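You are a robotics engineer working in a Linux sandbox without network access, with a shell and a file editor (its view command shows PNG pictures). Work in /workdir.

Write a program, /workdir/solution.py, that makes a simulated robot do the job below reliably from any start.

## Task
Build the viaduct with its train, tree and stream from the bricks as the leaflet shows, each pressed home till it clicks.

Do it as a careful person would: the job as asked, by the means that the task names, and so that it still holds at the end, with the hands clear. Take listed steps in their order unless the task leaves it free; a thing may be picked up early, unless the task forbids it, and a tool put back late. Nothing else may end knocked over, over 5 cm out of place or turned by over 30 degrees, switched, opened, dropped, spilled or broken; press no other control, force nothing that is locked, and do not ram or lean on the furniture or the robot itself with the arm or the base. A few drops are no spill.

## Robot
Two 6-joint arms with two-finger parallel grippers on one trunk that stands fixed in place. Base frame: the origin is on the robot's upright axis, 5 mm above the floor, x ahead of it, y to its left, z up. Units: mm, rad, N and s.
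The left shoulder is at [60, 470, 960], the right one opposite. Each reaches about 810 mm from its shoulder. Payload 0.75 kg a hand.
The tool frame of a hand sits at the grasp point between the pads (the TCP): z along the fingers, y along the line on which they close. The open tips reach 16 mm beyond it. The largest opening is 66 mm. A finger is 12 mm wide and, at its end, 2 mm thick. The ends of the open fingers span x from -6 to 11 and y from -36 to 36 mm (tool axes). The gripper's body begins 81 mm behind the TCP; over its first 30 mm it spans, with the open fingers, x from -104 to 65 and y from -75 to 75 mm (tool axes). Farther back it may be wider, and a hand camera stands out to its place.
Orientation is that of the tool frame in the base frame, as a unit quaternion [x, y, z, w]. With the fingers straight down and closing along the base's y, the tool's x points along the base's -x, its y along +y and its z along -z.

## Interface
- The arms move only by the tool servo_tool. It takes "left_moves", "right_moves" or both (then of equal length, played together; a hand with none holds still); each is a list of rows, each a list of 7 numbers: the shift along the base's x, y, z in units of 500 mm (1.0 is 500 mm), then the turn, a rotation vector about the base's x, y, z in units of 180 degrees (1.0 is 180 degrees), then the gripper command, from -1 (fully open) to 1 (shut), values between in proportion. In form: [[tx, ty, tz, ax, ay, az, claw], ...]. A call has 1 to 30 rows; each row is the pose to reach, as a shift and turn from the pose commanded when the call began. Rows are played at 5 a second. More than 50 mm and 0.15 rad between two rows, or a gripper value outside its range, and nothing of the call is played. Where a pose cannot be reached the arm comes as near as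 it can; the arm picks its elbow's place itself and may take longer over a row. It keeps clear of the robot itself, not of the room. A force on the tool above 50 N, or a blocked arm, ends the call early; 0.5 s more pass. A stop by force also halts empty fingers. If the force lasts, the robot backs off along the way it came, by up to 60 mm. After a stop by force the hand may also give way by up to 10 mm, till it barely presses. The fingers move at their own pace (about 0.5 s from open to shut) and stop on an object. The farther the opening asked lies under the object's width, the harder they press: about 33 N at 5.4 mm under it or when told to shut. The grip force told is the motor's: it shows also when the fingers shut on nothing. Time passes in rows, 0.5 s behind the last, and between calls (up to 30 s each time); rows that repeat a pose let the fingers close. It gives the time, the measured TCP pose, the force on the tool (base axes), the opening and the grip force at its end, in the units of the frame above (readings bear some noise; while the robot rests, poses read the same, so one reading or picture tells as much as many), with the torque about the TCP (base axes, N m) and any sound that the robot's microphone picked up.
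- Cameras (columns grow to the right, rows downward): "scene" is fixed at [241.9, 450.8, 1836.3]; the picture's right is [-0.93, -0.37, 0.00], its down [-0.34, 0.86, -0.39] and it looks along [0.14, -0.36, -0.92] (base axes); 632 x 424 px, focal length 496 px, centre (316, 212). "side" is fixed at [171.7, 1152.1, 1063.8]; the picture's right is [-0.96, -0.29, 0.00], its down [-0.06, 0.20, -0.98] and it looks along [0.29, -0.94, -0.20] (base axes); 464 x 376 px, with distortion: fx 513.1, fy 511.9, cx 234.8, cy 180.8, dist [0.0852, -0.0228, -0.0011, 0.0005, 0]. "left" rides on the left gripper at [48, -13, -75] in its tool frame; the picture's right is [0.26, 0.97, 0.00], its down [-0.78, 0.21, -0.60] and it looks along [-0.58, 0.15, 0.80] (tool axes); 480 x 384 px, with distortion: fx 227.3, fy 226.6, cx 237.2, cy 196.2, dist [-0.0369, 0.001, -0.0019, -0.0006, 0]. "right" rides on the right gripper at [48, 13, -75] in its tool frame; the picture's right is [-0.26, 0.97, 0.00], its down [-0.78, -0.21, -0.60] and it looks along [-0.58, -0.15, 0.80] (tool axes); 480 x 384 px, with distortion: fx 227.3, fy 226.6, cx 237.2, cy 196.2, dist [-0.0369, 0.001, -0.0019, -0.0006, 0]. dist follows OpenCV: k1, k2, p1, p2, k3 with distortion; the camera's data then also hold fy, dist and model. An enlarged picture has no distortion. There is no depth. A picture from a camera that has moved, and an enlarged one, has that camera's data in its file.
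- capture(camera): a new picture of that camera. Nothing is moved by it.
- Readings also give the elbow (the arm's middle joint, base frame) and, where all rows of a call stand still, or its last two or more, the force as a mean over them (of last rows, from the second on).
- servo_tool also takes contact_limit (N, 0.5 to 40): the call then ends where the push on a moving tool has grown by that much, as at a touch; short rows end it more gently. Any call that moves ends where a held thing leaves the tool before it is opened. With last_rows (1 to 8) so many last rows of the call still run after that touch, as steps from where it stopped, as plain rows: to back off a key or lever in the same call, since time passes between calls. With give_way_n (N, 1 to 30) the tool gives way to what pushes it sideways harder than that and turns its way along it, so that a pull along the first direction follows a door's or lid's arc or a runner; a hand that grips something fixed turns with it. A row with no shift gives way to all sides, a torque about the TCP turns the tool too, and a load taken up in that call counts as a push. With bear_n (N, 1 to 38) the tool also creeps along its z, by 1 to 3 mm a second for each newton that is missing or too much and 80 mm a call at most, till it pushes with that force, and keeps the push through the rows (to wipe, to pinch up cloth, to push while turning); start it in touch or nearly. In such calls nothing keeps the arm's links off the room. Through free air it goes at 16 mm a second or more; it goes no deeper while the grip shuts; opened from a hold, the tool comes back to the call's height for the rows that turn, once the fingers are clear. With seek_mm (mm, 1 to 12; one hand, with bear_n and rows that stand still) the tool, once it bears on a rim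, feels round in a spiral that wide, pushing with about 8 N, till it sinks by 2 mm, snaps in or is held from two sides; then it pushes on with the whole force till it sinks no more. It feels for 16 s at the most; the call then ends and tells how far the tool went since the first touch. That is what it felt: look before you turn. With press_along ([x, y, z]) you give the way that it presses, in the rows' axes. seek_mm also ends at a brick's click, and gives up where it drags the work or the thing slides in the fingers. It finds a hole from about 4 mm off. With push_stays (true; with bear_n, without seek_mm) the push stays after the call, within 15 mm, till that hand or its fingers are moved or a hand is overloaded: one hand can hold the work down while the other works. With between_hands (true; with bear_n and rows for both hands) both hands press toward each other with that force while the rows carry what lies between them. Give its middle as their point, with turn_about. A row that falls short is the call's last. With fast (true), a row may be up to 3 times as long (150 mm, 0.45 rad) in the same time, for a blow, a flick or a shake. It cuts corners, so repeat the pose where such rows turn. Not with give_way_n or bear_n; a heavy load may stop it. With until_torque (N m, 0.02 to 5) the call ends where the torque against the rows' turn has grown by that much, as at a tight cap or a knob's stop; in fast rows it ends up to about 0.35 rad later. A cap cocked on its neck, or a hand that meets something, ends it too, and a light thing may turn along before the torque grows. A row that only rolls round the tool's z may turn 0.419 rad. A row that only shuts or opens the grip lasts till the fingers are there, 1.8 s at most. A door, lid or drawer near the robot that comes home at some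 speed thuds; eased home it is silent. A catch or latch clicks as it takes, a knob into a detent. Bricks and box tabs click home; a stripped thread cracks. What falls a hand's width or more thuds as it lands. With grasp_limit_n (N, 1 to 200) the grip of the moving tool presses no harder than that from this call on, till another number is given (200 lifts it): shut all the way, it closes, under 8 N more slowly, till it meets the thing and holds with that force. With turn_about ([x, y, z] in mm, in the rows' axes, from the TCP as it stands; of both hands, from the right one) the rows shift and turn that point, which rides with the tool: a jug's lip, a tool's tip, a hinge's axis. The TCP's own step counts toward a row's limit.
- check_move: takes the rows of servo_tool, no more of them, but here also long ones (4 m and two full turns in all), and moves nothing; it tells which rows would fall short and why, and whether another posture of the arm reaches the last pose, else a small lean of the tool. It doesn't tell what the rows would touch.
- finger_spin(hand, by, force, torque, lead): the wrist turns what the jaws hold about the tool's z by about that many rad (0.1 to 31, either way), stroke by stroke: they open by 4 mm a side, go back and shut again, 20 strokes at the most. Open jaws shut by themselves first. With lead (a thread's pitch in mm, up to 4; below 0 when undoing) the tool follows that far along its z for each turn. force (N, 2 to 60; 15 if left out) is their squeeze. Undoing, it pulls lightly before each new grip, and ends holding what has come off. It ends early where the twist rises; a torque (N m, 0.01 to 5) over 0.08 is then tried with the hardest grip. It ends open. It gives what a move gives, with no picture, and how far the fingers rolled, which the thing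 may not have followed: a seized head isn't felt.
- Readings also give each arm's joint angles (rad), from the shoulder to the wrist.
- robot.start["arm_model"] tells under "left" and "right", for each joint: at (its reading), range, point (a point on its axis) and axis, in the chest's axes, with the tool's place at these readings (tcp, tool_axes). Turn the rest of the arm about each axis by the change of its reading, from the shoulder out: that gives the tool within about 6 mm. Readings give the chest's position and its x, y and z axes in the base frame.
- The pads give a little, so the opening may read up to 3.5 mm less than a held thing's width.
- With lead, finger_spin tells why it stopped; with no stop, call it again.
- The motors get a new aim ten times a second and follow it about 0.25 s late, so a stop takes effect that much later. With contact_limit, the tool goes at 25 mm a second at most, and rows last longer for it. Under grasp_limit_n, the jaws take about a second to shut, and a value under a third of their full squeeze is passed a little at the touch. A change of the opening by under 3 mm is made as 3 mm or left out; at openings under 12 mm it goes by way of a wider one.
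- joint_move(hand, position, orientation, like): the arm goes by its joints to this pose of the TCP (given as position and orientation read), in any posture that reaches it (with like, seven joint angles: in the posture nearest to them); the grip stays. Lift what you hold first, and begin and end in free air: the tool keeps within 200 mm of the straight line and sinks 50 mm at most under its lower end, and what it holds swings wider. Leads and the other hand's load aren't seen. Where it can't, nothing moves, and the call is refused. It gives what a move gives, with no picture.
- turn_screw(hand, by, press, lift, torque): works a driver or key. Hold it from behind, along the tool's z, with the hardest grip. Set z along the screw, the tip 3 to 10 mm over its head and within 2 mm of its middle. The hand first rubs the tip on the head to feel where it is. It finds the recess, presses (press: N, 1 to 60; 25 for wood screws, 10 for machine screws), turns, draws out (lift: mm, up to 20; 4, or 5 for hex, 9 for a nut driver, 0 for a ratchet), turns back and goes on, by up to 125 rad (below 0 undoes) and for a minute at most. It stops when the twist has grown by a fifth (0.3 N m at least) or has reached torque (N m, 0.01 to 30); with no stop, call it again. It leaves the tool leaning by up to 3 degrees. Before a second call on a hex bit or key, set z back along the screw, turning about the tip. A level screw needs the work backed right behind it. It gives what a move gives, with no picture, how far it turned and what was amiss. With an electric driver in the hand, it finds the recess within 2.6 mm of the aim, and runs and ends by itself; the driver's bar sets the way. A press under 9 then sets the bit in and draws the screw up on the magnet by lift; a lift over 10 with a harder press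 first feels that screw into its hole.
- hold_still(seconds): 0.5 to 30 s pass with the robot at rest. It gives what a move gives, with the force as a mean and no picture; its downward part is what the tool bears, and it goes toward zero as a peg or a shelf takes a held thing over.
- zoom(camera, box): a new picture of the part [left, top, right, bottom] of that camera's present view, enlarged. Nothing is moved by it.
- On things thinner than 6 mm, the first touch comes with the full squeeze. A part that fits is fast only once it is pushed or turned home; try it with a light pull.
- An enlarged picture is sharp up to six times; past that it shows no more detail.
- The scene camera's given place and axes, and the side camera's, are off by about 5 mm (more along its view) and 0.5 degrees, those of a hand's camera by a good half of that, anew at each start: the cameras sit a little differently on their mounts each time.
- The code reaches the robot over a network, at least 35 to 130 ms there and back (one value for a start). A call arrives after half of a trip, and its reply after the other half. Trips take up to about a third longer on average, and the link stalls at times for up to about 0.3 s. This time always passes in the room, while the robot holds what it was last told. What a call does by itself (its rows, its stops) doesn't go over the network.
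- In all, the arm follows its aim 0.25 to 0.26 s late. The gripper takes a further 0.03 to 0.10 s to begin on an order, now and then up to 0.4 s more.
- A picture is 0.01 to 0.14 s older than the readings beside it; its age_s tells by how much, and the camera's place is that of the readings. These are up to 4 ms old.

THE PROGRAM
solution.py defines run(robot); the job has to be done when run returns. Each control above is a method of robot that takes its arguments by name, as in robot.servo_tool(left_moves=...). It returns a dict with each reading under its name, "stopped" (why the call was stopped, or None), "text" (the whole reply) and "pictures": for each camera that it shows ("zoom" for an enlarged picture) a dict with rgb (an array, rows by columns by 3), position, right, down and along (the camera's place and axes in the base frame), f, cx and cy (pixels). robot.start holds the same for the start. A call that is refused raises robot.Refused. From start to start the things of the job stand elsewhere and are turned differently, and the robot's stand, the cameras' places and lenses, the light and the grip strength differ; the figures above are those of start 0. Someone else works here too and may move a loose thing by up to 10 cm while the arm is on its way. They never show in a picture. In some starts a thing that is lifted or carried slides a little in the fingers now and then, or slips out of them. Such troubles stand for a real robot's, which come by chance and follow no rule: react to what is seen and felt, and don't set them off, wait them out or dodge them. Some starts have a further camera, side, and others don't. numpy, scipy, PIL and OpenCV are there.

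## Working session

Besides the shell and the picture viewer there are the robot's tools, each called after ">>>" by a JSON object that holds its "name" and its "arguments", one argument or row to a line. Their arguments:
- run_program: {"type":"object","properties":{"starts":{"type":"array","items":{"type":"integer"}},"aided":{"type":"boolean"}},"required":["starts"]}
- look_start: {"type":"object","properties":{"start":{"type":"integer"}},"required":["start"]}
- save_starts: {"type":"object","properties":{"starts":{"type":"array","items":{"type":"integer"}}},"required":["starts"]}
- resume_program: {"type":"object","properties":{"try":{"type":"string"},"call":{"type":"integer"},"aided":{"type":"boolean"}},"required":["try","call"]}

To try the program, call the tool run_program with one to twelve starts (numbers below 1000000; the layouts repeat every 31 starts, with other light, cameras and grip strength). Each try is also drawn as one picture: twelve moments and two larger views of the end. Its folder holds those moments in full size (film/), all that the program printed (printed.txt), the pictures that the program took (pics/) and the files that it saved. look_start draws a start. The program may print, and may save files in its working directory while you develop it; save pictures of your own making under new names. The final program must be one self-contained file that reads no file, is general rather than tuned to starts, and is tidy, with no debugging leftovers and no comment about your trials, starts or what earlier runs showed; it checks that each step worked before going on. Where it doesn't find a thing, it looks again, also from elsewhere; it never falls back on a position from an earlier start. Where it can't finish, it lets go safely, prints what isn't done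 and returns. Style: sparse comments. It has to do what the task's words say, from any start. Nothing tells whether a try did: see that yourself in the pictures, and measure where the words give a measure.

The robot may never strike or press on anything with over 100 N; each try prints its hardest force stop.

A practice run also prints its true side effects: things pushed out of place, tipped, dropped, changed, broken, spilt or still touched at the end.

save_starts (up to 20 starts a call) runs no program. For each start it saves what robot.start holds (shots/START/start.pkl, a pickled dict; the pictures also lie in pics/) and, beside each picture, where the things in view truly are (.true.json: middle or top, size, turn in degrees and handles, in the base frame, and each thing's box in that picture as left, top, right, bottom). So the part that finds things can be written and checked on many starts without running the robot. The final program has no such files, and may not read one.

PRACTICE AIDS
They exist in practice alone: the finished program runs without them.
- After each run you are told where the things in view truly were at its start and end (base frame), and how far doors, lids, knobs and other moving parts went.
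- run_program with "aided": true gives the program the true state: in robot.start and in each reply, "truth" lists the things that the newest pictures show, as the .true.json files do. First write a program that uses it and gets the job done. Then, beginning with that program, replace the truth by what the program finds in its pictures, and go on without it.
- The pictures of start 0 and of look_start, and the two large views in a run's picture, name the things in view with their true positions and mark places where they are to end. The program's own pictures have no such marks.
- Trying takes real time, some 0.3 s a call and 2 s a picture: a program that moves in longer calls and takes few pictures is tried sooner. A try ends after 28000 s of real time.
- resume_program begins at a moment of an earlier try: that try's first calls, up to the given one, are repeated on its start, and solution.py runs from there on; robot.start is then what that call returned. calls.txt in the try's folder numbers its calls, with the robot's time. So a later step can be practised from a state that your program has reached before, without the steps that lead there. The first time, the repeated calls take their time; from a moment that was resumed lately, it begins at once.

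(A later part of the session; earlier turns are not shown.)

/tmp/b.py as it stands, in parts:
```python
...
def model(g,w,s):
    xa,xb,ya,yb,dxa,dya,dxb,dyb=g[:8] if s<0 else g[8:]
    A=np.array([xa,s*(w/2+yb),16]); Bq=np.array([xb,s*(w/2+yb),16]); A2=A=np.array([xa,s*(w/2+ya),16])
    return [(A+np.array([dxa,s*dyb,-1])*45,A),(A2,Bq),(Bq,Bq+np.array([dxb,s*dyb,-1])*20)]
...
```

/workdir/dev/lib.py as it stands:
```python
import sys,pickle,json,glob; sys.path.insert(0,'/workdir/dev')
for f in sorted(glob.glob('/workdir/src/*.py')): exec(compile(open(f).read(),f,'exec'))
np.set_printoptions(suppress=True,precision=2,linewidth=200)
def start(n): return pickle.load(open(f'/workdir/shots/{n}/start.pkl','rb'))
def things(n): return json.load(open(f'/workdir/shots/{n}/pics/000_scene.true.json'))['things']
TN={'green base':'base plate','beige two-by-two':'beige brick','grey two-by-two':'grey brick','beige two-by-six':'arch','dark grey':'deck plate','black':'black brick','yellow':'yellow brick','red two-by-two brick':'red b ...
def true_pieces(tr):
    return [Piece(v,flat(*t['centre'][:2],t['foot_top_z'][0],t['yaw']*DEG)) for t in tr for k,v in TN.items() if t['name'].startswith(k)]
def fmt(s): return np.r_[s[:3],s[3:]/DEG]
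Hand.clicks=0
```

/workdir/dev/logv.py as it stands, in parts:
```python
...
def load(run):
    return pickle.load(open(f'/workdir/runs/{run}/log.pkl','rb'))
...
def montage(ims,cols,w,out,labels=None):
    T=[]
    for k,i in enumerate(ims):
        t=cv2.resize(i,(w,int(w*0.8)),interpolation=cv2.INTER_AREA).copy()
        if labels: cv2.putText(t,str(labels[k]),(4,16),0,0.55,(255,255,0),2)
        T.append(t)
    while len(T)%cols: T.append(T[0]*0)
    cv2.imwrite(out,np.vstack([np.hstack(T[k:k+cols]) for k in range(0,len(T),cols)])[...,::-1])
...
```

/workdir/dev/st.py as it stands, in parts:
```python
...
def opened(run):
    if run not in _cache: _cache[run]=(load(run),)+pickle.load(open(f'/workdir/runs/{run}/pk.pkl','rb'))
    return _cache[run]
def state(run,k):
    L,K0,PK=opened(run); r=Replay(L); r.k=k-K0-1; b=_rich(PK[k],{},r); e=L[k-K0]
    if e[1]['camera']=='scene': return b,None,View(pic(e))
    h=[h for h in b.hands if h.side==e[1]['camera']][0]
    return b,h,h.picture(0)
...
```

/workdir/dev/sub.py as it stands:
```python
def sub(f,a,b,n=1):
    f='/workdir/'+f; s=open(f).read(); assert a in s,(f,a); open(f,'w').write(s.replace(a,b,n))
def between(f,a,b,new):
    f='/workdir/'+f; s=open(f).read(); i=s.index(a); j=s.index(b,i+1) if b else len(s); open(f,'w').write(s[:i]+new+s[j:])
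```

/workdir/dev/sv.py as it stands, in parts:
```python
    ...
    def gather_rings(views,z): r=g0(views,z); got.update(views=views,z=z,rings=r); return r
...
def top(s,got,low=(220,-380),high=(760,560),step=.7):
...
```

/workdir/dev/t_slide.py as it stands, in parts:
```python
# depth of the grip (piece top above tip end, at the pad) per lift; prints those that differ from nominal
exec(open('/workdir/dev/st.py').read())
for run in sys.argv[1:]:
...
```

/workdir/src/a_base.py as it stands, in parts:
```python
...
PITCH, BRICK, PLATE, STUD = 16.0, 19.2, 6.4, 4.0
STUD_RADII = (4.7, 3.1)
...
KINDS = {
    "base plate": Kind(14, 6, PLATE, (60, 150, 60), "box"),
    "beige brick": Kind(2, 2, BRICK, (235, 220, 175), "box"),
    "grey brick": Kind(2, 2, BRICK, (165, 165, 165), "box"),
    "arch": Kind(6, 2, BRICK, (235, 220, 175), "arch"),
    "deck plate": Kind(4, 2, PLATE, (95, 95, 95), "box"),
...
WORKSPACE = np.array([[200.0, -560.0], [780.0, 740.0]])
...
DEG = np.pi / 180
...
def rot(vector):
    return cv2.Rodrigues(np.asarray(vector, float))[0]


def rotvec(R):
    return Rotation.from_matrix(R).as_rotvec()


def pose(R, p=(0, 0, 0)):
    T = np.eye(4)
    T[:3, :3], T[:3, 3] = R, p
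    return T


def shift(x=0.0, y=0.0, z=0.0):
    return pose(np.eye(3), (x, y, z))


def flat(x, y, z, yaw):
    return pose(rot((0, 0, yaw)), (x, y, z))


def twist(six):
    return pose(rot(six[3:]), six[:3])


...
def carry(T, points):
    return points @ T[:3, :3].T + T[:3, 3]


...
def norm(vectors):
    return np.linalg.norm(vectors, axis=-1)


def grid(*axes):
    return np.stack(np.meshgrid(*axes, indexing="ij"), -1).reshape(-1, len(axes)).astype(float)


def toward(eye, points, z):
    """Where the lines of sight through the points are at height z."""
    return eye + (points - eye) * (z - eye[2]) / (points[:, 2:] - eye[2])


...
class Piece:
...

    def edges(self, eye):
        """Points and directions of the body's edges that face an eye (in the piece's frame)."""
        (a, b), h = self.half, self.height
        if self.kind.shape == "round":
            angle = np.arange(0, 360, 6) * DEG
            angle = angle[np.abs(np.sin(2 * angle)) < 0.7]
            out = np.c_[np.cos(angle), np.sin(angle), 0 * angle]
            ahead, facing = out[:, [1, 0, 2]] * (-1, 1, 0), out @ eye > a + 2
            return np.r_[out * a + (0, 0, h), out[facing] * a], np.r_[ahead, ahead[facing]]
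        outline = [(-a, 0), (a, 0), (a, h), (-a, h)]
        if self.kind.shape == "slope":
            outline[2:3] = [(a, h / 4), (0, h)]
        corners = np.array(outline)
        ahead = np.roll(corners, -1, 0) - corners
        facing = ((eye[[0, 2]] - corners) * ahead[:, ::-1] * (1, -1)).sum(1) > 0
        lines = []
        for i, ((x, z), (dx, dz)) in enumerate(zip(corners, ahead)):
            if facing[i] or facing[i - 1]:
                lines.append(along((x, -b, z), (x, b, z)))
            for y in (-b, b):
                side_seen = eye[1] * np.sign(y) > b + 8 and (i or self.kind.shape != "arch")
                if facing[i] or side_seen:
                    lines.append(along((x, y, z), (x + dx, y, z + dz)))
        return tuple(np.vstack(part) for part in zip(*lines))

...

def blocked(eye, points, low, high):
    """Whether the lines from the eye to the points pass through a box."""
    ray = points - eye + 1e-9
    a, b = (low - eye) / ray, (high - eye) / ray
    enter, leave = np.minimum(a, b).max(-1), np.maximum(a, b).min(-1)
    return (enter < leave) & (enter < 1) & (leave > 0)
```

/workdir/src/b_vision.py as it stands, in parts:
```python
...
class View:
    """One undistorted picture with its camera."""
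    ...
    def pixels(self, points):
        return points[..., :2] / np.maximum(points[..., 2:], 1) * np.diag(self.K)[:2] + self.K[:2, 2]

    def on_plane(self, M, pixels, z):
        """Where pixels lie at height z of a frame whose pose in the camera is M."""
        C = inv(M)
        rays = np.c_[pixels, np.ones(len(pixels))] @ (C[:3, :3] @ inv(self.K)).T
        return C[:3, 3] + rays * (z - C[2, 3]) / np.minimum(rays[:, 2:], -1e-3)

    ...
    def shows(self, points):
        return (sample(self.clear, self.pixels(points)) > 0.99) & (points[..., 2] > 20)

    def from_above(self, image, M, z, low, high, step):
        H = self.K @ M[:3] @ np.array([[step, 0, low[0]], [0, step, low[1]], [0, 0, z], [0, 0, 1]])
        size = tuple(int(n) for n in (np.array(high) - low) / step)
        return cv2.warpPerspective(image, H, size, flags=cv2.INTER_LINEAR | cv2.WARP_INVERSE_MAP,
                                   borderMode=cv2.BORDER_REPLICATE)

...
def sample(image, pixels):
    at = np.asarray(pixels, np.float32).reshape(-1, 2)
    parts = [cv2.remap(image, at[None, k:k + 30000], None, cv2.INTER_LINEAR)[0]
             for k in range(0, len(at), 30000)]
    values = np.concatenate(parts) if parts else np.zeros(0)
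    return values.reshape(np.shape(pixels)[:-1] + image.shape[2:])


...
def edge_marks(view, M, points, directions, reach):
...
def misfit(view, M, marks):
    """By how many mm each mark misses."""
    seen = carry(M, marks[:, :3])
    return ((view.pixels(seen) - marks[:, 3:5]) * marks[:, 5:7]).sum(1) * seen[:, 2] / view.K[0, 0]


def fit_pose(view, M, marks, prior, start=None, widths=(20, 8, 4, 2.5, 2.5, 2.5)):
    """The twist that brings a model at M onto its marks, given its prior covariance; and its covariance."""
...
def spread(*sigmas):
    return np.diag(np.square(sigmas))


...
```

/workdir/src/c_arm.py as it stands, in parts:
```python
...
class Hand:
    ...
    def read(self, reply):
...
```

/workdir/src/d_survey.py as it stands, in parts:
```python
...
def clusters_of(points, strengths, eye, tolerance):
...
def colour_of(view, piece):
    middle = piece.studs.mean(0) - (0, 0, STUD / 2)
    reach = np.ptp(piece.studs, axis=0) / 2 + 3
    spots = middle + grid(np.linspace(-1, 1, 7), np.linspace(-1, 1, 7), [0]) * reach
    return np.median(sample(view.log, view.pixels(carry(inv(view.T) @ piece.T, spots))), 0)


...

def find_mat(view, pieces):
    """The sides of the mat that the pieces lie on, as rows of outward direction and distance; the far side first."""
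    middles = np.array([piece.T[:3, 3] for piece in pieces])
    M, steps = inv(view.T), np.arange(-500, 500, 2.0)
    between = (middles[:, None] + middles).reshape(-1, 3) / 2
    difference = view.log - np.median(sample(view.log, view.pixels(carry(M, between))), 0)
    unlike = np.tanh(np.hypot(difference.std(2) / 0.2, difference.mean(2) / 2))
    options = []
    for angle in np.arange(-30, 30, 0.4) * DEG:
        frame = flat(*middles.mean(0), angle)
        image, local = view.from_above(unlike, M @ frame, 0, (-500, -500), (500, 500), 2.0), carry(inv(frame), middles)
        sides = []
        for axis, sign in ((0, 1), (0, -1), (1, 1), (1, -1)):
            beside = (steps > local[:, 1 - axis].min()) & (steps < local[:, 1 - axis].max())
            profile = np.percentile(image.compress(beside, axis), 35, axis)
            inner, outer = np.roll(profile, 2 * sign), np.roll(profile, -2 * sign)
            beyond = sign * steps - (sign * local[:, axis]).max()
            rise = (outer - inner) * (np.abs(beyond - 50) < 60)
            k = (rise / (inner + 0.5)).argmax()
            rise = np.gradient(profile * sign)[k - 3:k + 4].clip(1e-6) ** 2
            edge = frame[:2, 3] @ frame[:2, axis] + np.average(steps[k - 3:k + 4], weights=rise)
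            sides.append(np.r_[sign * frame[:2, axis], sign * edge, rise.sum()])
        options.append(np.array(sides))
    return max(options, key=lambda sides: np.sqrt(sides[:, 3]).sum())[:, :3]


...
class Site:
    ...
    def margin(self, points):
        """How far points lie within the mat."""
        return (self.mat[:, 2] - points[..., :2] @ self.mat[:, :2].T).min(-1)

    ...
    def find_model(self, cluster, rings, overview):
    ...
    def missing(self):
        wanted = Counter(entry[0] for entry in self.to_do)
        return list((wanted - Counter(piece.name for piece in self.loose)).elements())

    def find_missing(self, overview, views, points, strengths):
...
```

>>> {"name": "run_program", "arguments": {
  "starts": [84,78,72,76],
  "aided": true
}}

```text
start 84: the program ran to its end; ended at 274 s after 165 calls; force stops 0; side effects: viaduct on the floor; picture: runs/025_start84/film.png
truly, at the start (base frame, mm): green base plate middle [348.0, 182.0, 750.0], turned 98.0 degrees; beige two-by-two brick middle [506.0, 514.0, 756.0], turned 151.0 degrees; beige two-by-two brick middle [479.0, -101.0, 756.0], turned 12.0 degrees; beige two-by-two brick middle [586.0, 98.0, 756.0], turned 58.0 degrees; grey two-by-two brick middle [518.0, 134.0, 756.0], turned -77.0 degrees; grey two-by-two brick middle [397.0, -78.0, 756.0], turned -80.0 degrees; grey two-by-two brick middle [441.0, 248.0, 756.0], turned -175.0 degrees; beige two-by-six arch brick middle [336.0, -130.0, 756.0], turned -174.0 degrees; beige two-by-six arch brick middle [358.0, 23.0, 756.0], turned 26.0 degrees; dark grey two-by-four building plate middle [454.0, 427.0, 750.0], turned 63.0 degrees; dark grey two-by-four building plate middle [331.0, 464.0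, 750.0], turned -86.0 degrees; dark grey two-by-four building plate middle [542.0, 390.0, 750.0], turned -175.0 degrees; black two-by-four brick middle [451.0, 58.0, 756.0], turned -87.0 degrees; yellow two-by-three brick middle [253.0, 462.0, 756.0], turned -160.0 degrees; red two-by-two brick middle [571.0, -80.0, 756.0], turned 104.0 degrees; red two-by-two sloped brick middle [383.0, 337.0, 756.0], turned 156.0 degrees
truly, at the end (base frame, mm): green base plate middle [348.0, 182.0, 750.0], turned 98.0 degrees; beige two-by-two brick middle [506.0, 514.0, 756.0], turned 151.0 degrees; beige two-by-two brick middle [432.0, -103.0, 760.0], turned -154.0 degrees; beige two-by-two brick middle [586.0, 98.0, 756.0], turned 58.0 degrees; grey two-by-two brick middle [518.0, 134.0, 756.0], turned -77.0 degrees; grey two-by-two brick middle [316.0, -130.0, 756.0], turned -8.0 degrees; grey two-by-two brick middle [441.0, 248.0, 756.0], turned -175.0 degrees; beige two-by-six arch brick middle [408.0, 4.0, 761.0], turned -174.0 degrees; beige two-by-six arch brick middle [358.0, 24.0, 756.0], turned 26.0 degrees; dark grey two-by-four building plate middle [454.0, 427.0, 750.0], turned 63.0 degrees; dark grey two-by-four building plate middle [331.0, 464.0, 750.0], turned -86.0 degrees; dark grey two-by-four building plate middle [483.0, 338.0, 750.0], turned -170.0 degrees; black two-by-four brick middle [419.0, 159.0, 760.0], turned -79.0 degrees; yellow two-by-three brick middle [253.0, 462.0, 756.0], turned -160.0 degrees; red two-by-two brick middle [522.0, 21.0, 756.0], turned 154.0 degrees; red two-by-two sloped brick middle [406.0, 390.0, 756.0], turned 137.0 degrees

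start 78: the program ran to its end; ended at 277 s after 162 calls; force stops 0; side effects: none; picture: runs/025_start78/film.png
truly, at the start (base frame, mm): green base plate middle [389.0, 130.0, 753.0], turned 88.0 degrees; beige two-by-two brick middle [626.0, 413.0, 760.0], turned -95.0 degrees; beige two-by-two brick middle [485.0, -80.0, 760.0], turned -32.0 degrees; beige two-by-two brick middle [440.0, 292.0, 760.0], turned -99.0 degrees; grey two-by-two brick middle [467.0, 36.0, 760.0], turned 66.0 degrees; grey two-by-two brick middle [449.0, -195.0, 760.0], turned 166.0 degrees; grey two-by-two brick middle [607.0, 266.0, 760.0], turned 138.0 degrees; beige two-by-six arch brick middle [389.0, -126.0, 760.0], turned -92.0 degrees; beige two-by-six arch brick middle [303.0, -122.0, 760.0], turned 86.0 degrees; dark grey two-by-four building plate middle [484.0, 407.0, 753.0], turned 89.0 degrees; dark grey two-by-four building plate middle [362.0, 293.0, 753.0], turned -129.0 degrees; dark grey two-by-four building plate middle [533.0, 294.0, 753.0], turned 178.0 degrees; black two-by-four brick middle [605.0, -178.0, 760.0], turned -150.0 degrees; yellow two-by-three brick middle [349.0, 384.0, 760.0], turned -144.0 degrees; red two-by-two brick middle [519.0, -13.0, 760.0], turned -155.0 degrees; red two-by-two sloped brick middle [546.0, 419.0, 760.0], turned 91.0 degrees
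truly, at the end (base frame, mm): green base plate middle [389.0, 130.0, 753.0], turned 88.0 degrees; beige two-by-two brick middle [626.0, 413.0, 760.0], turned -95.0 degrees; beige two-by-two brick middle [486.0, -31.0, 760.0], turned -42.0 degrees; beige two-by-two brick middle [440.0, 292.0, 760.0], turned -99.0 degrees; grey two-by-two brick middle [461.0, 236.0, 764.0], turned -159.0 degrees; grey two-by-two brick middle [449.0, -195.0, 760.0], turned 166.0 degrees; grey two-by-two brick middle [607.0, 266.0, 760.0], turned 138.0 degrees; beige two-by-six arch brick middle [431.0, -29.0, 763.0], turned -87.0 degrees; beige two-by-six arch brick middle [303.0, -122.0, 760.0], turned 86.0 degrees; dark grey two-by-four building plate middle [484.0, 407.0, 753.0], turned 89.0 degrees; dark grey two-by-four building plate middle [561.0, 164.0, 753.0], turned 162.0 degrees; dark grey two-by-four building plate middle [533.0, 294.0, 753.0], turned 178.0 degrees; black two-by-four brick middle [605.0, -178.0, 760.0], turned -150.0 degrees; yellow two-by-three brick middle [461.0, 355.0, 764.0], turned -172.0 degrees; red two-by-two brick middle [585.0, -116.0, 760.0], turned -54.0 degrees; red two-by-two sloped brick middle [553.0, 59.0, 754.0], turned -25.0 degrees

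start 72: the program ran to its end; ended at 232 s after 142 calls; force stops 0; side effects: none; picture: runs/025_start72/film.png
truly, at the start (base frame, mm): green base plate middle [331.0, 165.0, 742.0], turned 58.0 degrees; beige two-by-two brick middle [529.0, 288.0, 748.0], turned -113.0 degrees; beige two-by-two brick middle [537.0, -200.0, 748.0], turned -13.0 degrees; beige two-by-two brick middle [286.0, -128.0, 748.0], turned 71.0 degrees; grey two-by-two brick middle [501.0, 75.0, 748.0], turned -170.0 degrees; grey two-by-two brick middle [275.0, -188.0, 748.0], turned -76.0 degrees; grey two-by-two brick middle [466.0, 125.0, 748.0], turned 89.0 degrees; beige two-by-six arch brick middle [523.0, -98.0, 748.0], turned -77.0 degrees; beige two-by-six arch brick middle [298.0, -26.0, 748.0], turned -63.0 degrees; dark grey two-by-four building plate middle [543.0, 397.0, 742.0], turned 2.0 degrees; dark grey two-by-four building plate middle [553.0, 454.0, 742.0], turned 179.0 degrees; dark grey two-by-four building plate middle [429.0, 440.0, 742.0], turned -10.0 degrees; black two-by-four brick middle [383.0, -161.0, 748.0], turned 43.0 degrees; yellow two-by-three brick middle [295.0, 422.0, 748.0], turned -89.0 degrees; red two-by-two brick middle [475.0, -183.0, 748.0], turned -30.0 degrees; red two-by-two sloped brick middle [301.0, 367.0, 748.0], turned -9.0 degrees
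truly, at the end (base frame, mm): green base plate middle [331.0, 165.0, 742.0], turned 58.0 degrees; beige two-by-two brick middle [529.0, 288.0, 748.0], turned -113.0 degrees; beige two-by-two brick middle [537.0, -200.0, 748.0], turned -13.0 degrees; beige two-by-two brick middle [399.0, 51.0, 748.0], turned -30.0 degrees; grey two-by-two brick middle [431.0, 70.0, 752.0], turned 160.0 degrees; grey two-by-two brick middle [275.0, -188.0, 748.0], turned -76.0 degrees; grey two-by-two brick middle [466.0, 125.0, 748.0], turned 89.0 degrees; beige two-by-six arch brick middle [480.0, -19.0, 749.0], turned -137.0 degrees; beige two-by-six arch brick middle [295.0, -27.0, 748.0], turned -66.0 degrees; dark grey two-by-four building plate middle [552.0, 344.0, 752.0], turned 159.0 degrees; dark grey two-by-four building plate middle [553.0, 454.0, 742.0], turned 179.0 degrees; dark grey two-by-four building plate middle [429.0, 440.0, 742.0], turned -10.0 degrees; black two-by-four brick middle [356.0, -46.0, 748.0], turned -157.0 degrees; yellow two-by-three brick middle [497.0, 207.0, 752.0], turned 40.0 degrees; red two-by-two brick middle [479.0, -138.0, 748.0], turned -35.0 degrees; red two-by-two sloped brick middle [301.0, 367.0, 748.0], turned -9.0 degrees

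start 76: the program ran to its end; ended at 253 s after 152 calls; force stops 0; side effects: none; picture: runs/025_start76/film.png
truly, at the start (base frame, mm): green base plate middle [456.0, 150.0, 746.0], turned -99.0 degrees; beige two-by-two brick middle [606.0, 415.0, 753.0], turned 0.0 degrees; beige two-by-two brick middle [299.0, -171.0, 753.0], turned -61.0 degrees; beige two-by-two brick middle [443.0, -5.0, 753.0], turned -110.0 degrees; grey two-by-two brick middle [546.0, 150.0, 753.0], turned -156.0 degrees; grey two-by-two brick middle [524.0, -206.0, 753.0], turned 123.0 degrees; grey two-by-two brick middle [592.0, 10.0, 753.0], turned 30.0 degrees; beige two-by-six arch brick middle [406.0, -194.0, 753.0], turned -12.0 degrees; beige two-by-six arch brick middle [344.0, 150.0, 753.0], turned 73.0 degrees; dark grey two-by-four building plate middle [533.0, 418.0, 746.0], turned 60.0 degrees; dark grey two-by-four building plate middle [472.0, 395.0, 746.0], turned -101.0 degrees; dark grey two-by-four building plate middle [379.0, 293.0, 746.0], turned -12.0 degrees; black two-by-four brick middle [336.0, -94.0, 753.0], turned 116.0 degrees; yellow two-by-three brick middle [413.0, 411.0, 753.0], turned -95.0 degrees; red two-by-two brick middle [583.0, -232.0, 753.0], turned -50.0 degrees; red two-by-two sloped brick middle [572.0, 306.0, 753.0], turned 33.0 degrees
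truly, at the end (base frame, mm): green base plate middle [447.0, 120.0, 746.0], turned -103.0 degrees; beige two-by-two brick middle [606.0, 415.0, 753.0], turned 0.0 degrees; beige two-by-two brick middle [299.0, -171.0, 753.0], turned -61.0 degrees; beige two-by-two brick middle [428.0, -7.0, 753.0], turned -103.0 degrees; grey two-by-two brick middle [547.0, 150.0, 753.0], turned -156.0 degrees; grey two-by-two brick middle [522.0, -135.0, 753.0], turned 124.0 degrees; grey two-by-two brick middle [516.0, 91.0, 753.0], turned 97.0 degrees; beige two-by-six arch brick middle [415.0, -36.0, 753.0], turned -13.0 degrees; beige two-by-six arch brick middle [345.0, 150.0, 753.0], turned 73.0 degrees; dark grey two-by-four building plate middle [534.0, 418.0, 746.0], turned 60.0 degrees; dark grey two-by-four building plate middle [489.0, 288.0, 746.0], turned -91.0 degrees; dark grey two-by-four building plate middle [379.0, 293.0, 746.0], turned -12.0 degrees; black two-by-four brick middle [137.0, -119.0, 62.0], turned 151.0 degrees; yellow two-by-three brick middle [414.0, 439.0, 753.0], turned -93.0 degrees; red two-by-two brick middle [583.0, -232.0, 753.0], turned -50.0 degrees; red two-by-two sloped brick middle [617.0, 315.0, 757.0], turned -144.0 degrees
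```

```bash
cd /workdir; cat > dev/fall_lib.py <<'EOF'
exec(open('/workdir/dev/sv.py').read().split("if sys.argv[0].endswith('sv.py')")[0])
def fall_data(run):
    L,K0,PK=opened(run); k=max(i for i,e in enumerate(L) if e[0]=='capture'); b=state(run,k)[0]
    ov=View(pic(L[k])); views=[View(pic(e)) for e in L[k+1:] if e[0]=='zoom']; boxes=np.array([e[1]['box'] for e in L[k+1:] if e[0]=='zoom'])
    s=b.site; s.loose=[]; z=s.table+BRICK; f=f'/tmp/rings_{run}.pkl'
    try: rings=pickle.load(open(f,'rb'))
    except OSError: rings=gather_rings(views,z); pickle.dump(rings,open(f,'wb'))
    eye=ov.T[:3,3]; s.find_model(max(clusters_of(*rings,eye,.07),key=lambda c:len(c.cells)),toward(eye,rings[0],s.table+s.base.top),ov)
    return b,ov,views,boxes,rings
EOF
cat > /tmp/v.py <<'EOF'
exec(open('/workdir/dev/fall_lib.py').read())
ims=[]
for n in (84,78,72,76):
    b,ov,views,boxes,rings=fall_data('025_start%d'%n); s=b.site; s.find_missing(ov,views,*rings); print(n,len(views),s.missing())
    ims.append(top(s,dict(views=views,z=s.table+BRICK,rings=rings),low=(250,-260),high=(670,520),step=.95))
cv2.imwrite('pics/m.png',np.vstack([np.hstack(ims[:2]),np.hstack(ims[2:])])[...,::-1])
EOF
python3 /tmp/v.py
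```

```text
84 31 ['beige brick', 'grey brick', 'arch', 'black brick', 'blue plate', 'brown round brick', 'lime round brick']
78 23 ['grey brick', 'yellow brick', 'red brick', 'red slope', 'blue plate', 'brown round brick', 'lime round brick']
72 23 ['grey brick', 'arch', 'deck plate', 'yellow brick', 'brown round brick']
76 24 ['grey brick', 'arch', 'deck plate', 'black brick', 'red slope', 'brown round brick']
```

View /workdir/pics/m.png

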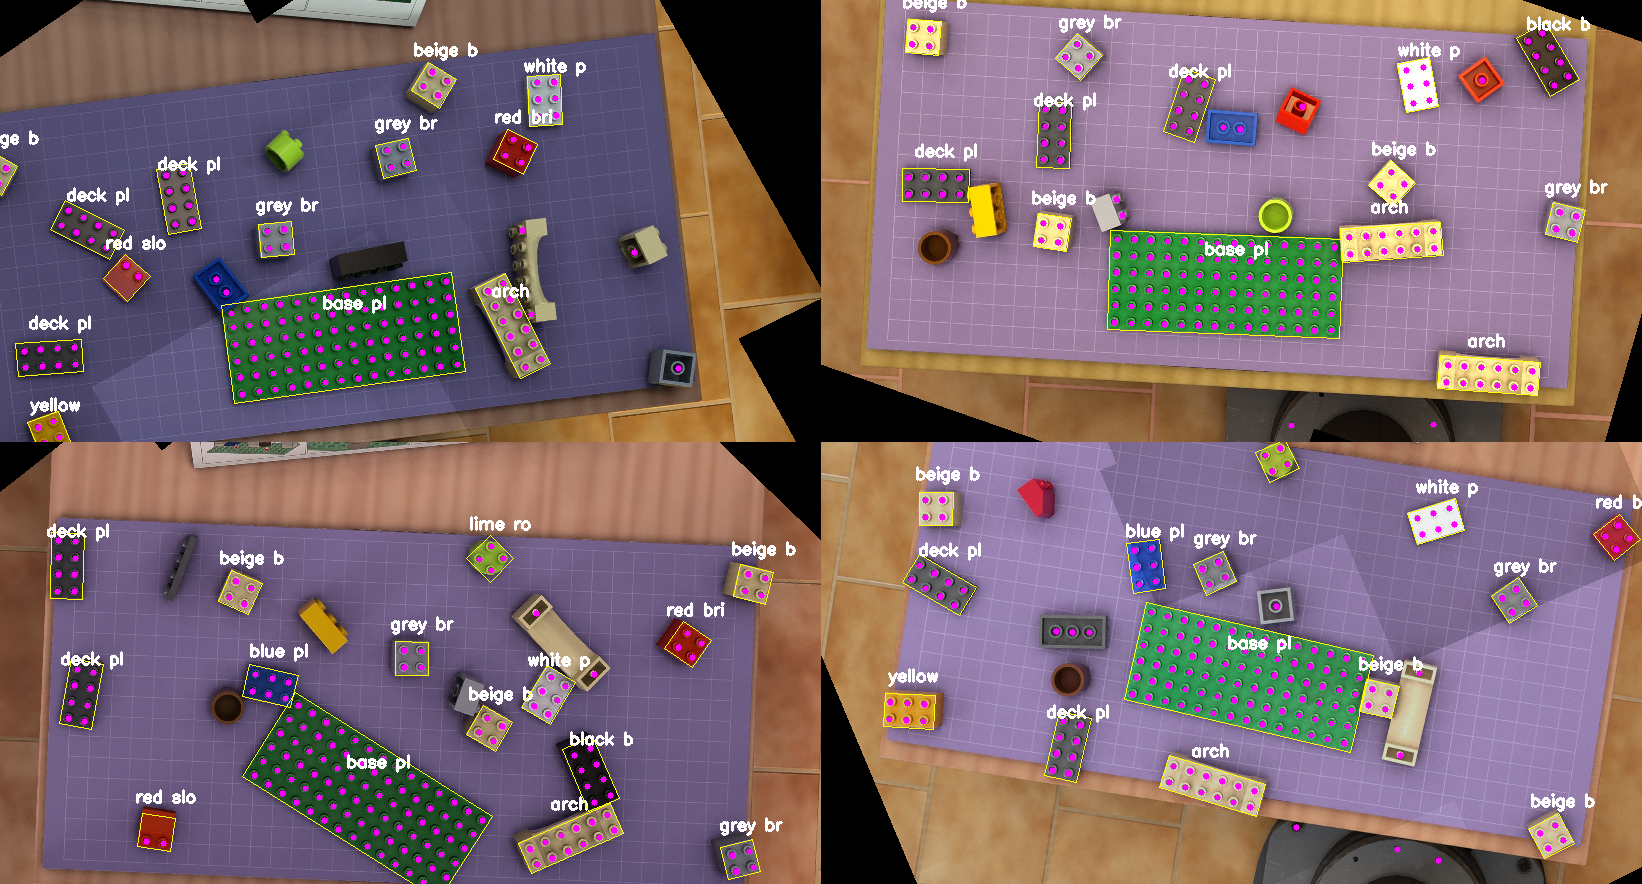

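```bash
cd /workdir && cat > /tmp/e.py <<'EOF'
import sys; sys.path.insert(0,'/workdir/dev')
from sub import *
A='src/a_base.py'; D='src/d_survey.py'
sub(A,'def blocked(eye','''class Fallen(Piece):
    """A piece that does not stand upright, taken as the box that it fills. Its own axes lie in that box as given."""

    def __init__(self, name, T, axes):
        super().__init__(name, T)
        self.upright, size = Piece(name, None), np.abs(axes) @ np.r_[2 * self.half, self.top]
        self.inner = pose(axes, (0, 0, size[2] / 2)) @ shift(z=-self.top / 2)
        self.half, self.height, self.top = size[:2] / 2, size[2], size[2]


def blocked(eye''')
sub(A,'    def edges(self, eye):','''    def profile(self):
        a, h = self.half[0], self.height
        front = [(a, h / 4), (0, h)] if self.kind.shape == "slope" else [(a, h)]
        return np.array([(-a, 0), (a, 0), *front, (-a, h)])

    def solids(self):
        """Points that span the body and each stud."""
        circle = np.array([(np.cos(a), np.sin(a), z) for a in np.arange(0, 360, 20) * DEG for z in (0, 1)])
        body = np.array([(x, y, z) for x, z in self.profile() for y in (-self.half[1], self.half[1])])
        if self.kind.shape == "round":
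            body = circle * np.r_[self.half, self.height]
        return [body] + [stud + circle * (STUD_RADII[0], STUD_RADII[0], -STUD) for stud in self.studs]

    def edges(self, eye):''')
between(A,'        outline = [(-a, 0)','        ahead = np.roll','        corners = self.profile()\n')
EOF
python3 /tmp/e.py; cat > dev/t_fall0.py <<'EOF'
exec(open('/workdir/dev/fall_lib.py').read())
def gap(d,c=.15,l=.6): return np.hypot(np.sqrt(3)*d.std(-1)/c,d.mean(-1)/l)
def silhouette(view,T,piece,mask):
    for solid in piece.solids():
        cv2.fillConvexPoly(mask,cv2.convexHull((8*view.pixels(carry(inv(view.T)@T,solid))).round().astype(np.int32)),1,shift=3)
    return mask
ims=[];lab=[]
for n in (84,78,72,76):
    b,ov,views,boxes,rings=fall_data('025_start%d'%n); s=b.site; s.find_missing(ov,views,*rings)
    tint=np.median([colour_of(ov,p)-p.colour for p in s.loose+[s.base]],0)
    spots=np.c_[s.spots,np.full(len(s.spots),s.table)]
    def matc(v):
        c=carry(inv(v.T),spots); return np.median(sample(v.log,v.pixels(c[v.shows(c)])),0)
    def like(v,name):
        t=tint+matc(v)-matc(ov); known=np.zeros_like(v.clear)
        for p in s.loose+s.model[1:]: silhouette(v,p.T,p,known)
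        known=cv2.dilate(known,np.ones((3,3)))
        im=cv2.GaussianBlur(v.log,(0,0),.8)
        bg=np.minimum(gap(im-matc(v)),gap(im-colour_of(ov,s.base)-t+tint)); fg=gap(im-t-Piece(name,None).colour)
        return np.tanh(bg-fg)*(1-known),np.tanh(bg-.4*fg-.5)*(1-known)
    P=grid(*[np.arange(lo,hi,3) for lo,hi in zip(*WORKSPACE)],[s.table+10]); P=P[s.margin(P)>-10]
    for name in s.missing():
        l=like(ov,name)[0]; sc=ov.K[0,0]/(ov.T[2,3]-s.table); l=np.maximum(l,0); d=cv2.GaussianBlur(l,(0,0),8*sc)-cv2.GaussianBlur(l,(0,0),30*sc)
        px=ov.pixels(carry(inv(ov.T),P)); k=sample(d,px).argmax(); v=views[np.abs(((boxes[:,:2]+boxes[:,2:])/2-px[k])/ov.size).max(1).argmin()]
        a,c=like(v,name); f=lambda im:v.from_above(im,inv(v.T),P[k,2],P[k,:2]-50,P[k,:2]+50,1)
        ims.append(np.hstack([f(v.rgb)]+[np.dstack([(f(x)*127+128).astype(np.uint8)]*3) for x in (a,c)])); lab.append('%s %.2f'%(name[:7],sample(d,px)[k]))
montage(ims,5,300,'/workdir/pics/m.png',lab)
EOF
python3 dev/t_fall0.py
```

```text
(no output)
```

View /workdir/pics/m.png

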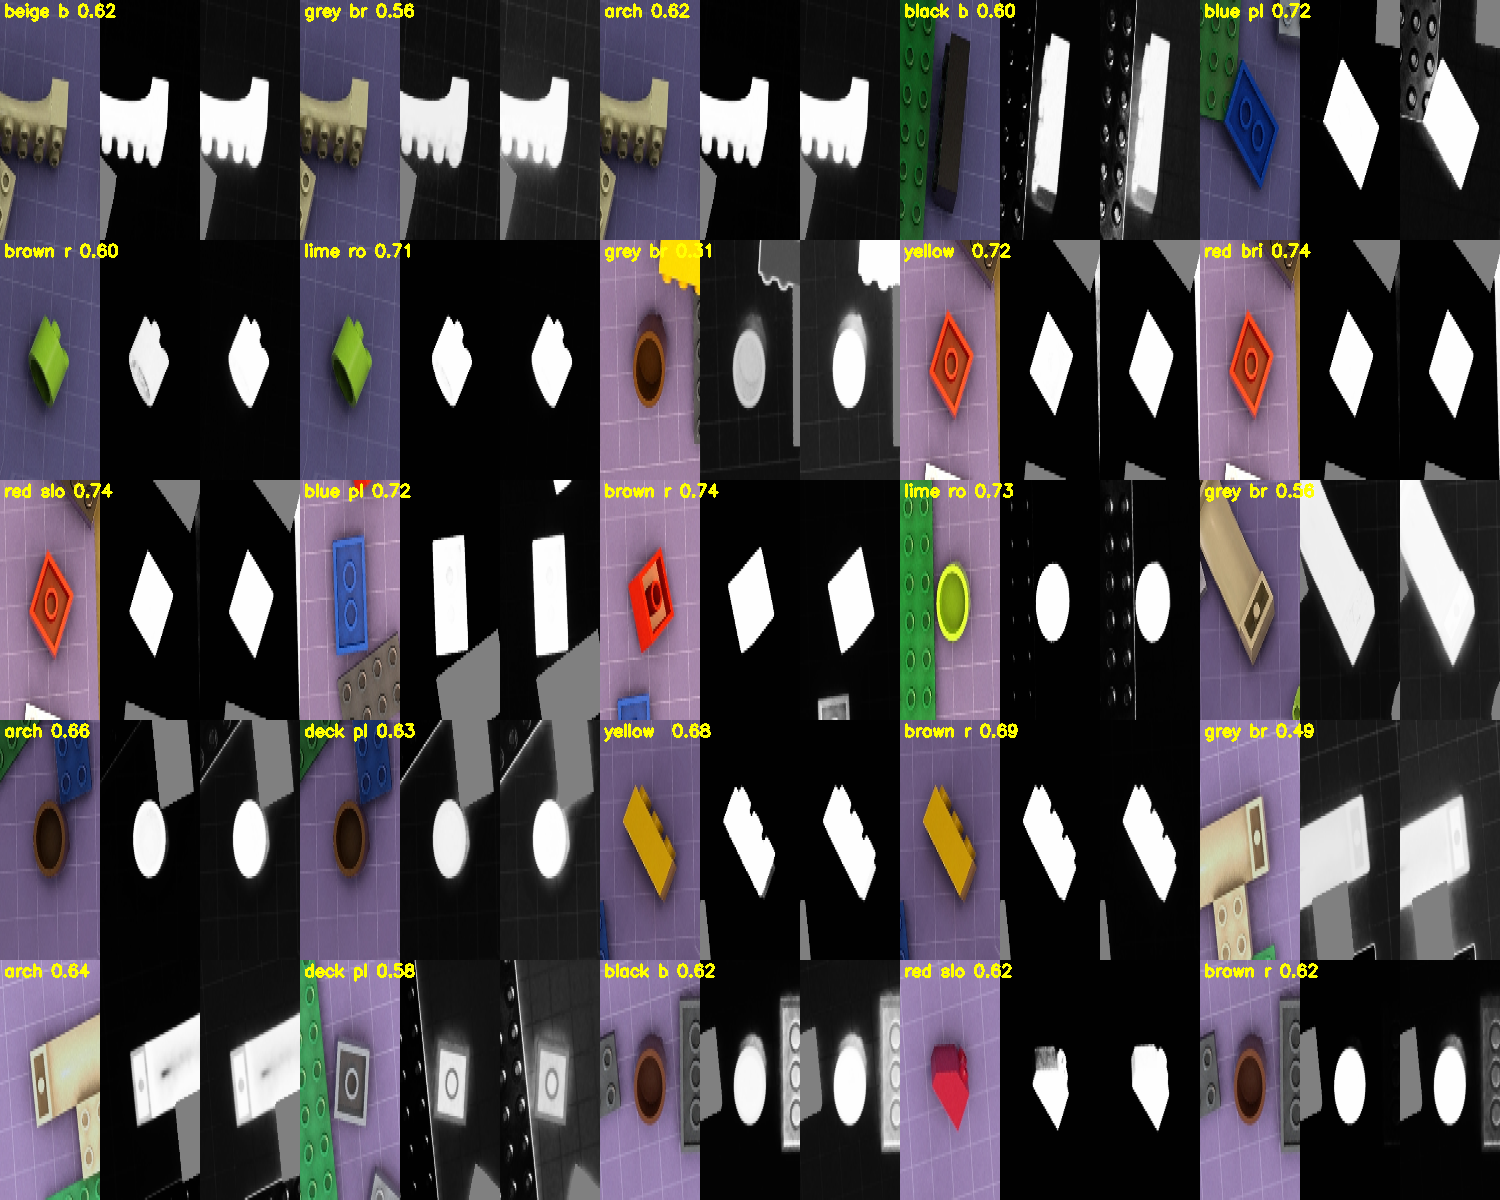

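```bash
cd /workdir && cat > /tmp/e.py <<'EOF'
import sys; sys.path.insert(0,'/workdir/dev')
from sub import *
A='src/a_base.py'; D='src/d_survey.py'
between(A,'class Fallen','def blocked(eye','''class Fallen(Piece):
    """A piece that is turned over by a rotation vector, taken as the upright box that it fills."""

    def __init__(self, name, T, turn):
        super().__init__(name, T)
        self.itself, points = Piece(name, None), np.vstack(self.solids()) @ rot(turn).T
        low, size = points.min(0), np.ptp(points, axis=0)
        self.inner = pose(rot(turn), -low - size * (0.5, 0.5, 0))
        self.half, self.height, self.top = size[:2] / 2, size[2], size[2]


''')
between(A,'    def solids(self):','    def edges(','''    def solids(self):
        """Sets of points whose hulls make up the body and the studs."""
        (a, b), h = self.half, self.height
        circle = np.array([(np.cos(angle), np.sin(angle), z) for angle in np.arange(0, 360, 20) * DEG for z in (0, 1)])
        profiles = [self.profile()]
        if self.kind.shape == "arch":
            leg = np.array([(a, 0), (a - PITCH, 0), (a - 2 * PITCH, h), (a, h)])
            profiles = [leg, leg * (-1, 1), grid((-a, a), (0.7 * h, h))]
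        body = [np.array([(x, y, z) for x, z in profile for y in (-b, b)]) for profile in profiles]
        if self.kind.shape == "round":
            body = [circle * (a, b, h)]
        return body + [stud + circle * (STUD_RADII[0], STUD_RADII[0], -STUD) for stud in self.studs]

''')
sub(D,'def find_mat(','''def silhouette(view, T, piece):
    mask = np.zeros_like(view.clear)
    for solid in piece.solids():
        pixels = 8 * view.pixels(carry(inv(view.T) @ T, solid))
        cv2.fillConvexPoly(mask, cv2.convexHull(pixels.round().astype(np.int32)), 1, shift=3)
    return mask


def match_fallen(view, likeness, name, spot):
    """The way of lying near a spot that best suits the pixels that look like the piece, and their edges."""
    M, half = inv(view.T), view.size // 4
    turns = [(0, angle * DEG, 0) for angle in (90, 180, 270, 138)[:3 + (KINDS[name].shape == "slope")]]
    spectrum, options = cv2.dft(likeness), []
    for turn in turns + [(angle * DEG, 0, 0) for angle in (90, 270)]:
        for yaw in np.arange(0, 360, 5) * DEG:
            fallen = Fallen(name, flat(*spot, yaw), turn)
            mask = silhouette(view, fallen.T @ fallen.inner, fallen.itself)
            overlap = cv2.idft(cv2.mulSpectrums(spectrum, cv2.dft(mask), 0, conjB=True), flags=cv2.DFT_SCALE)
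            _, score, _, step = cv2.minMaxLoc(overlap)
            step = (step + view.size // 2) % view.size - view.size // 2
            fallen.T[:3, 3] = view.on_plane(M, view.pixels(carry(M, spot[None])) + step, spot[2])
            options.append((score, fallen))
    return options


def find_mat(''')
EOF
python3 /tmp/e.py; cat >> dev/fall_lib.py <<'EOF'
# labels: pixel in the overview montage (per panel), true class
LAB={84:[('beige brick',643,247,'s'),('grey brick',676,368,'d'),('arch',532,268,'s'),('black brick',370,260,'s'),('blue plate',221,286,'d'),('lime round brick',285,150,'s')],
78:[('grey brick',290,212,'s'),('yellow brick',167,210,'s'),('red brick',660,80,'d'),('red slope',478,110,'x'),('blue plate',411,128,'d'),('brown round brick',115,246,'d'),('lime round brick',454,215,'d')],
72:[('grey brick',468,251,'s'),('arch',562,200,'d'),('deck plate',180,125,'s'),('yellow brick',324,184,'s'),('brown round brick',228,264,'d')],
76:[('grey brick',455,164,'d'),('arch',590,270,'d'),('deck plate',252,190,'d'),('red slope',216,55,'s'),('brown round brick',248,237,'d')]}
def labels(n): return [(a,np.array([670-.95*v,520-.95*u]),c) for a,u,v,c in LAB[n]]
EOF
cat > dev/t_fall1.py <<'EOF'
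exec(open('/workdir/dev/fall_lib.py').read()); import time
def gap(d,c=.15,l=.6): return np.hypot(np.sqrt(3)*d.std(-1)/c,d.mean(-1)/l)
out=[]
for n in (84,78,72,76):
    b,ov,views,boxes,rings=fall_data('025_start%d'%n); s=b.site; s.find_missing(ov,views,*rings)
    tint=np.median([colour_of(ov,p)-p.colour for p in s.loose+[s.base]],0)
    spots=np.c_[s.spots,np.full(len(s.spots),s.table)]
    def matc(v):
        c=carry(inv(v.T),spots); return np.median(sample(v.log,v.pixels(c[v.shows(c)])),0)
    for name,at,cl in labels(n):
        spot=toward(ov.T[:3,3],np.r_[at,s.table+BRICK][None],s.table+12)[0]; px=ov.pixels(carry(inv(ov.T),spot)); spot[2]=s.table
        v=views[np.abs(((boxes[:,:2]+boxes[:,2:])/2-px)/ov.size).max(1).argmin()]
        t=tint+matc(v)-matc(ov); known=cv2.dilate(np.max([silhouette(v,p.T,p) for p in s.loose],0),np.ones((3,3)))
        im=cv2.GaussianBlur(v.log,(0,0),.8); bg=np.minimum(gap(im-matc(v)),gap(im-colour_of(ov,s.base)-t+tint)); fg=gap(im-t-Piece(name,None).colour)
        c=v.pixels(carry(inv(v.T),spot+(0,0,12))); r=(norm(Piece(name,None).half)+20)*v.K[0,0]/carry(inv(v.T),spot)[2]
        L=np.where(cv2.circle(0*known,tuple(int(a) for a in c),int(r),1,-1)>0,np.tanh(bg-fg)*(1-known)-.2*known,-1).astype(np.float32)
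        t0=time.time(); o=match_fallen(v,L,name,spot); out.append((n,name,cl,v.__dict__,L,[(sc,f.T,rotvec(f.inner[:3,:3])) for sc,f in o]))
print(time.time()-t0); pickle.dump(out,open('/tmp/fall.pkl','wb'))
EOF
python3 dev/t_fall1.py
cat > dev/t_fall2.py <<'EOF'
exec(open('/workdir/dev/st.py').read()); ims=[];lab=[]
def edge_fit(view,f):
    M=inv(view.T)@f.T; eye=inv(M@f.inner)[:3,3]; P,D=f.itself.edges(eye); P,D=carry(f.inner,P),D@f.inner[:3,:3].T; six=None; Mi=M
    for reach in (2.5,1):
        marks=edge_marks(view,Mi,P,D,reach); six=fit_pose(view,M,marks,spread(2,2,.01,.02,.02,.05),six,(4,2))[0]; Mi=M@twist(six)
    return np.exp(-(misfit(view,Mi,marks)/.5)**2).sum()/len(P)
for n,name,cl,vd,L,o in pickle.load(open('/tmp/fall.pkl','rb')):
    v=View.__new__(View); v.__dict__=vd; o=sorted(o,key=lambda a:-a[0]); keep=[]
    for sc,T,turn in o:
        f=Fallen(name,T,turn); R=(f.T@f.inner)[:3,:3]
        if all(R[:,2]@Q[:,2]<.75 or (len(f.turns)<4 and abs(R[:,0]@Q[:,0])<.7) for _,_,Q in keep): keep.append((sc/o[0][0],f,R))
    res=[(sc,edge_fit(v,f),f,R) for sc,f,R in keep[:5]]; res.sort(key=lambda r:-r[0]-.3*r[1])
    nm=lambda R:'d' if R[2,2]<-.9 else 'x' if R[2,2]<-.3 else 's%d'%(np.arctan2(R[1,2],R[0,2])/DEG)
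    print(n,name[:7],cl,*['%s %.2f %.2f'%(nm(R),sc,e) for sc,e,f,R in res[:3]],sep=' | ')
    f=res[0][2]; m=silhouette(v,f.T@f.inner,f.itself); im=v.rgb.copy(); im[cv2.dilate(m,np.ones((3,3)))>m]=(0,255,255)
    for u in v.pixels(carry(inv(v.T)@f.T@f.inner,f.itself.studs)): cv2.circle(im,tuple(int(a) for a in u),2,(255,0,255),-1)
    c=v.pixels(carry(inv(v.T)@f.T,np.array([0,0,12.]))); r=int(2*(norm(f.itself.half)+8)*v.K[0,0]/(inv(v.T)@f.T)[2,3])
    ims.append(cv2.resize(cv2.getRectSubPix(im,(r,r),tuple(map(float,c))),(150,150)))
ims+=[0*ims[0]]*(-len(ims)%8); cv2.imwrite('/workdir/pics/m.png',np.vstack([np.hstack(ims[k:k+8]) for k in range(0,len(ims),8)])[...,::-1])
EOF
python3 dev/t_fall2.py
```

```text
2.024779796600342
84 | beige b | s | s-64 1.00 0.94 | s115 0.97 0.81 | d 0.88 0.53
84 | grey br | d | d 1.00 0.47 | s45 0.96 0.49 | s-130 0.95 0.38
84 | arch | s | s94 1.00 0.69 | d 0.71 0.54 | s-90 0.72 0.45
84 | black b | s | s-165 1.00 0.72 | s15 0.98 0.59 | s-170 0.84 0.60
84 | blue pl | d | d 1.00 0.72 | d 0.59 0.45 | d 0.55 0.56
84 | lime ro | s | s-45 1.00 0.65 | s135 0.98 0.61 | d 0.92 0.49
78 | grey br | s | s-69 1.00 0.89 | s110 0.88 0.88 | s-25 0.12 0.48
78 | yellow  | s | s100 1.00 0.92 | s-80 0.96 0.72 | d 0.83 0.64
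78 | red bri | d | d 1.00 0.88 | s125 0.82 0.82 | s-60 0.81 0.52
78 | red slo | x | x 1.00 0.75 | x 1.00 0.73 | d 0.88 0.68
78 | blue pl | d | d 1.00 0.87 | d 0.55 0.44 | d 0.54 0.43
78 | brown r | d | s160 1.00 0.66 | s-125 1.00 0.58 | s55 1.00 0.58
78 | lime ro | d | d 1.00 0.64 | s-100 0.83 0.63 | s-55 0.85 0.54
72 | grey br | s | s-110 1.00 0.81 | s70 0.96 0.58 | s115 0.72 0.47
72 | arch | d | d 1.00 0.54 | s130 0.61 0.35 | s-50 0.61 0.34
72 | deck pl | s | s70 1.00 0.91 | s-110 0.84 0.38 | s70 0.58 0.91
72 | yellow  | s | s-50 1.00 0.86 | s130 0.92 0.64 | s-50 0.83 0.79
72 | brown r | d | d 1.00 0.76 | s-175 1.00 0.63 | s-5 1.00 0.53
76 | grey br | d | d 1.00 0.97 | s94 0.95 0.83 | s-80 0.94 0.74
76 | arch | d | d 1.00 0.95 | s-100 0.53 0.57 | s80 0.53 0.56
76 | deck pl | d | d 1.00 0.87 | d 0.59 0.54 | s130 0.53 0.46
76 | red slo | s | s-50 0.97 0.69 | s85 1.00 0.56 | s94 0.92 0.49
76 | brown r | d | s-75 0.97 0.68 | s50 0.99 0.56 | s-25 0.99 0.50
```

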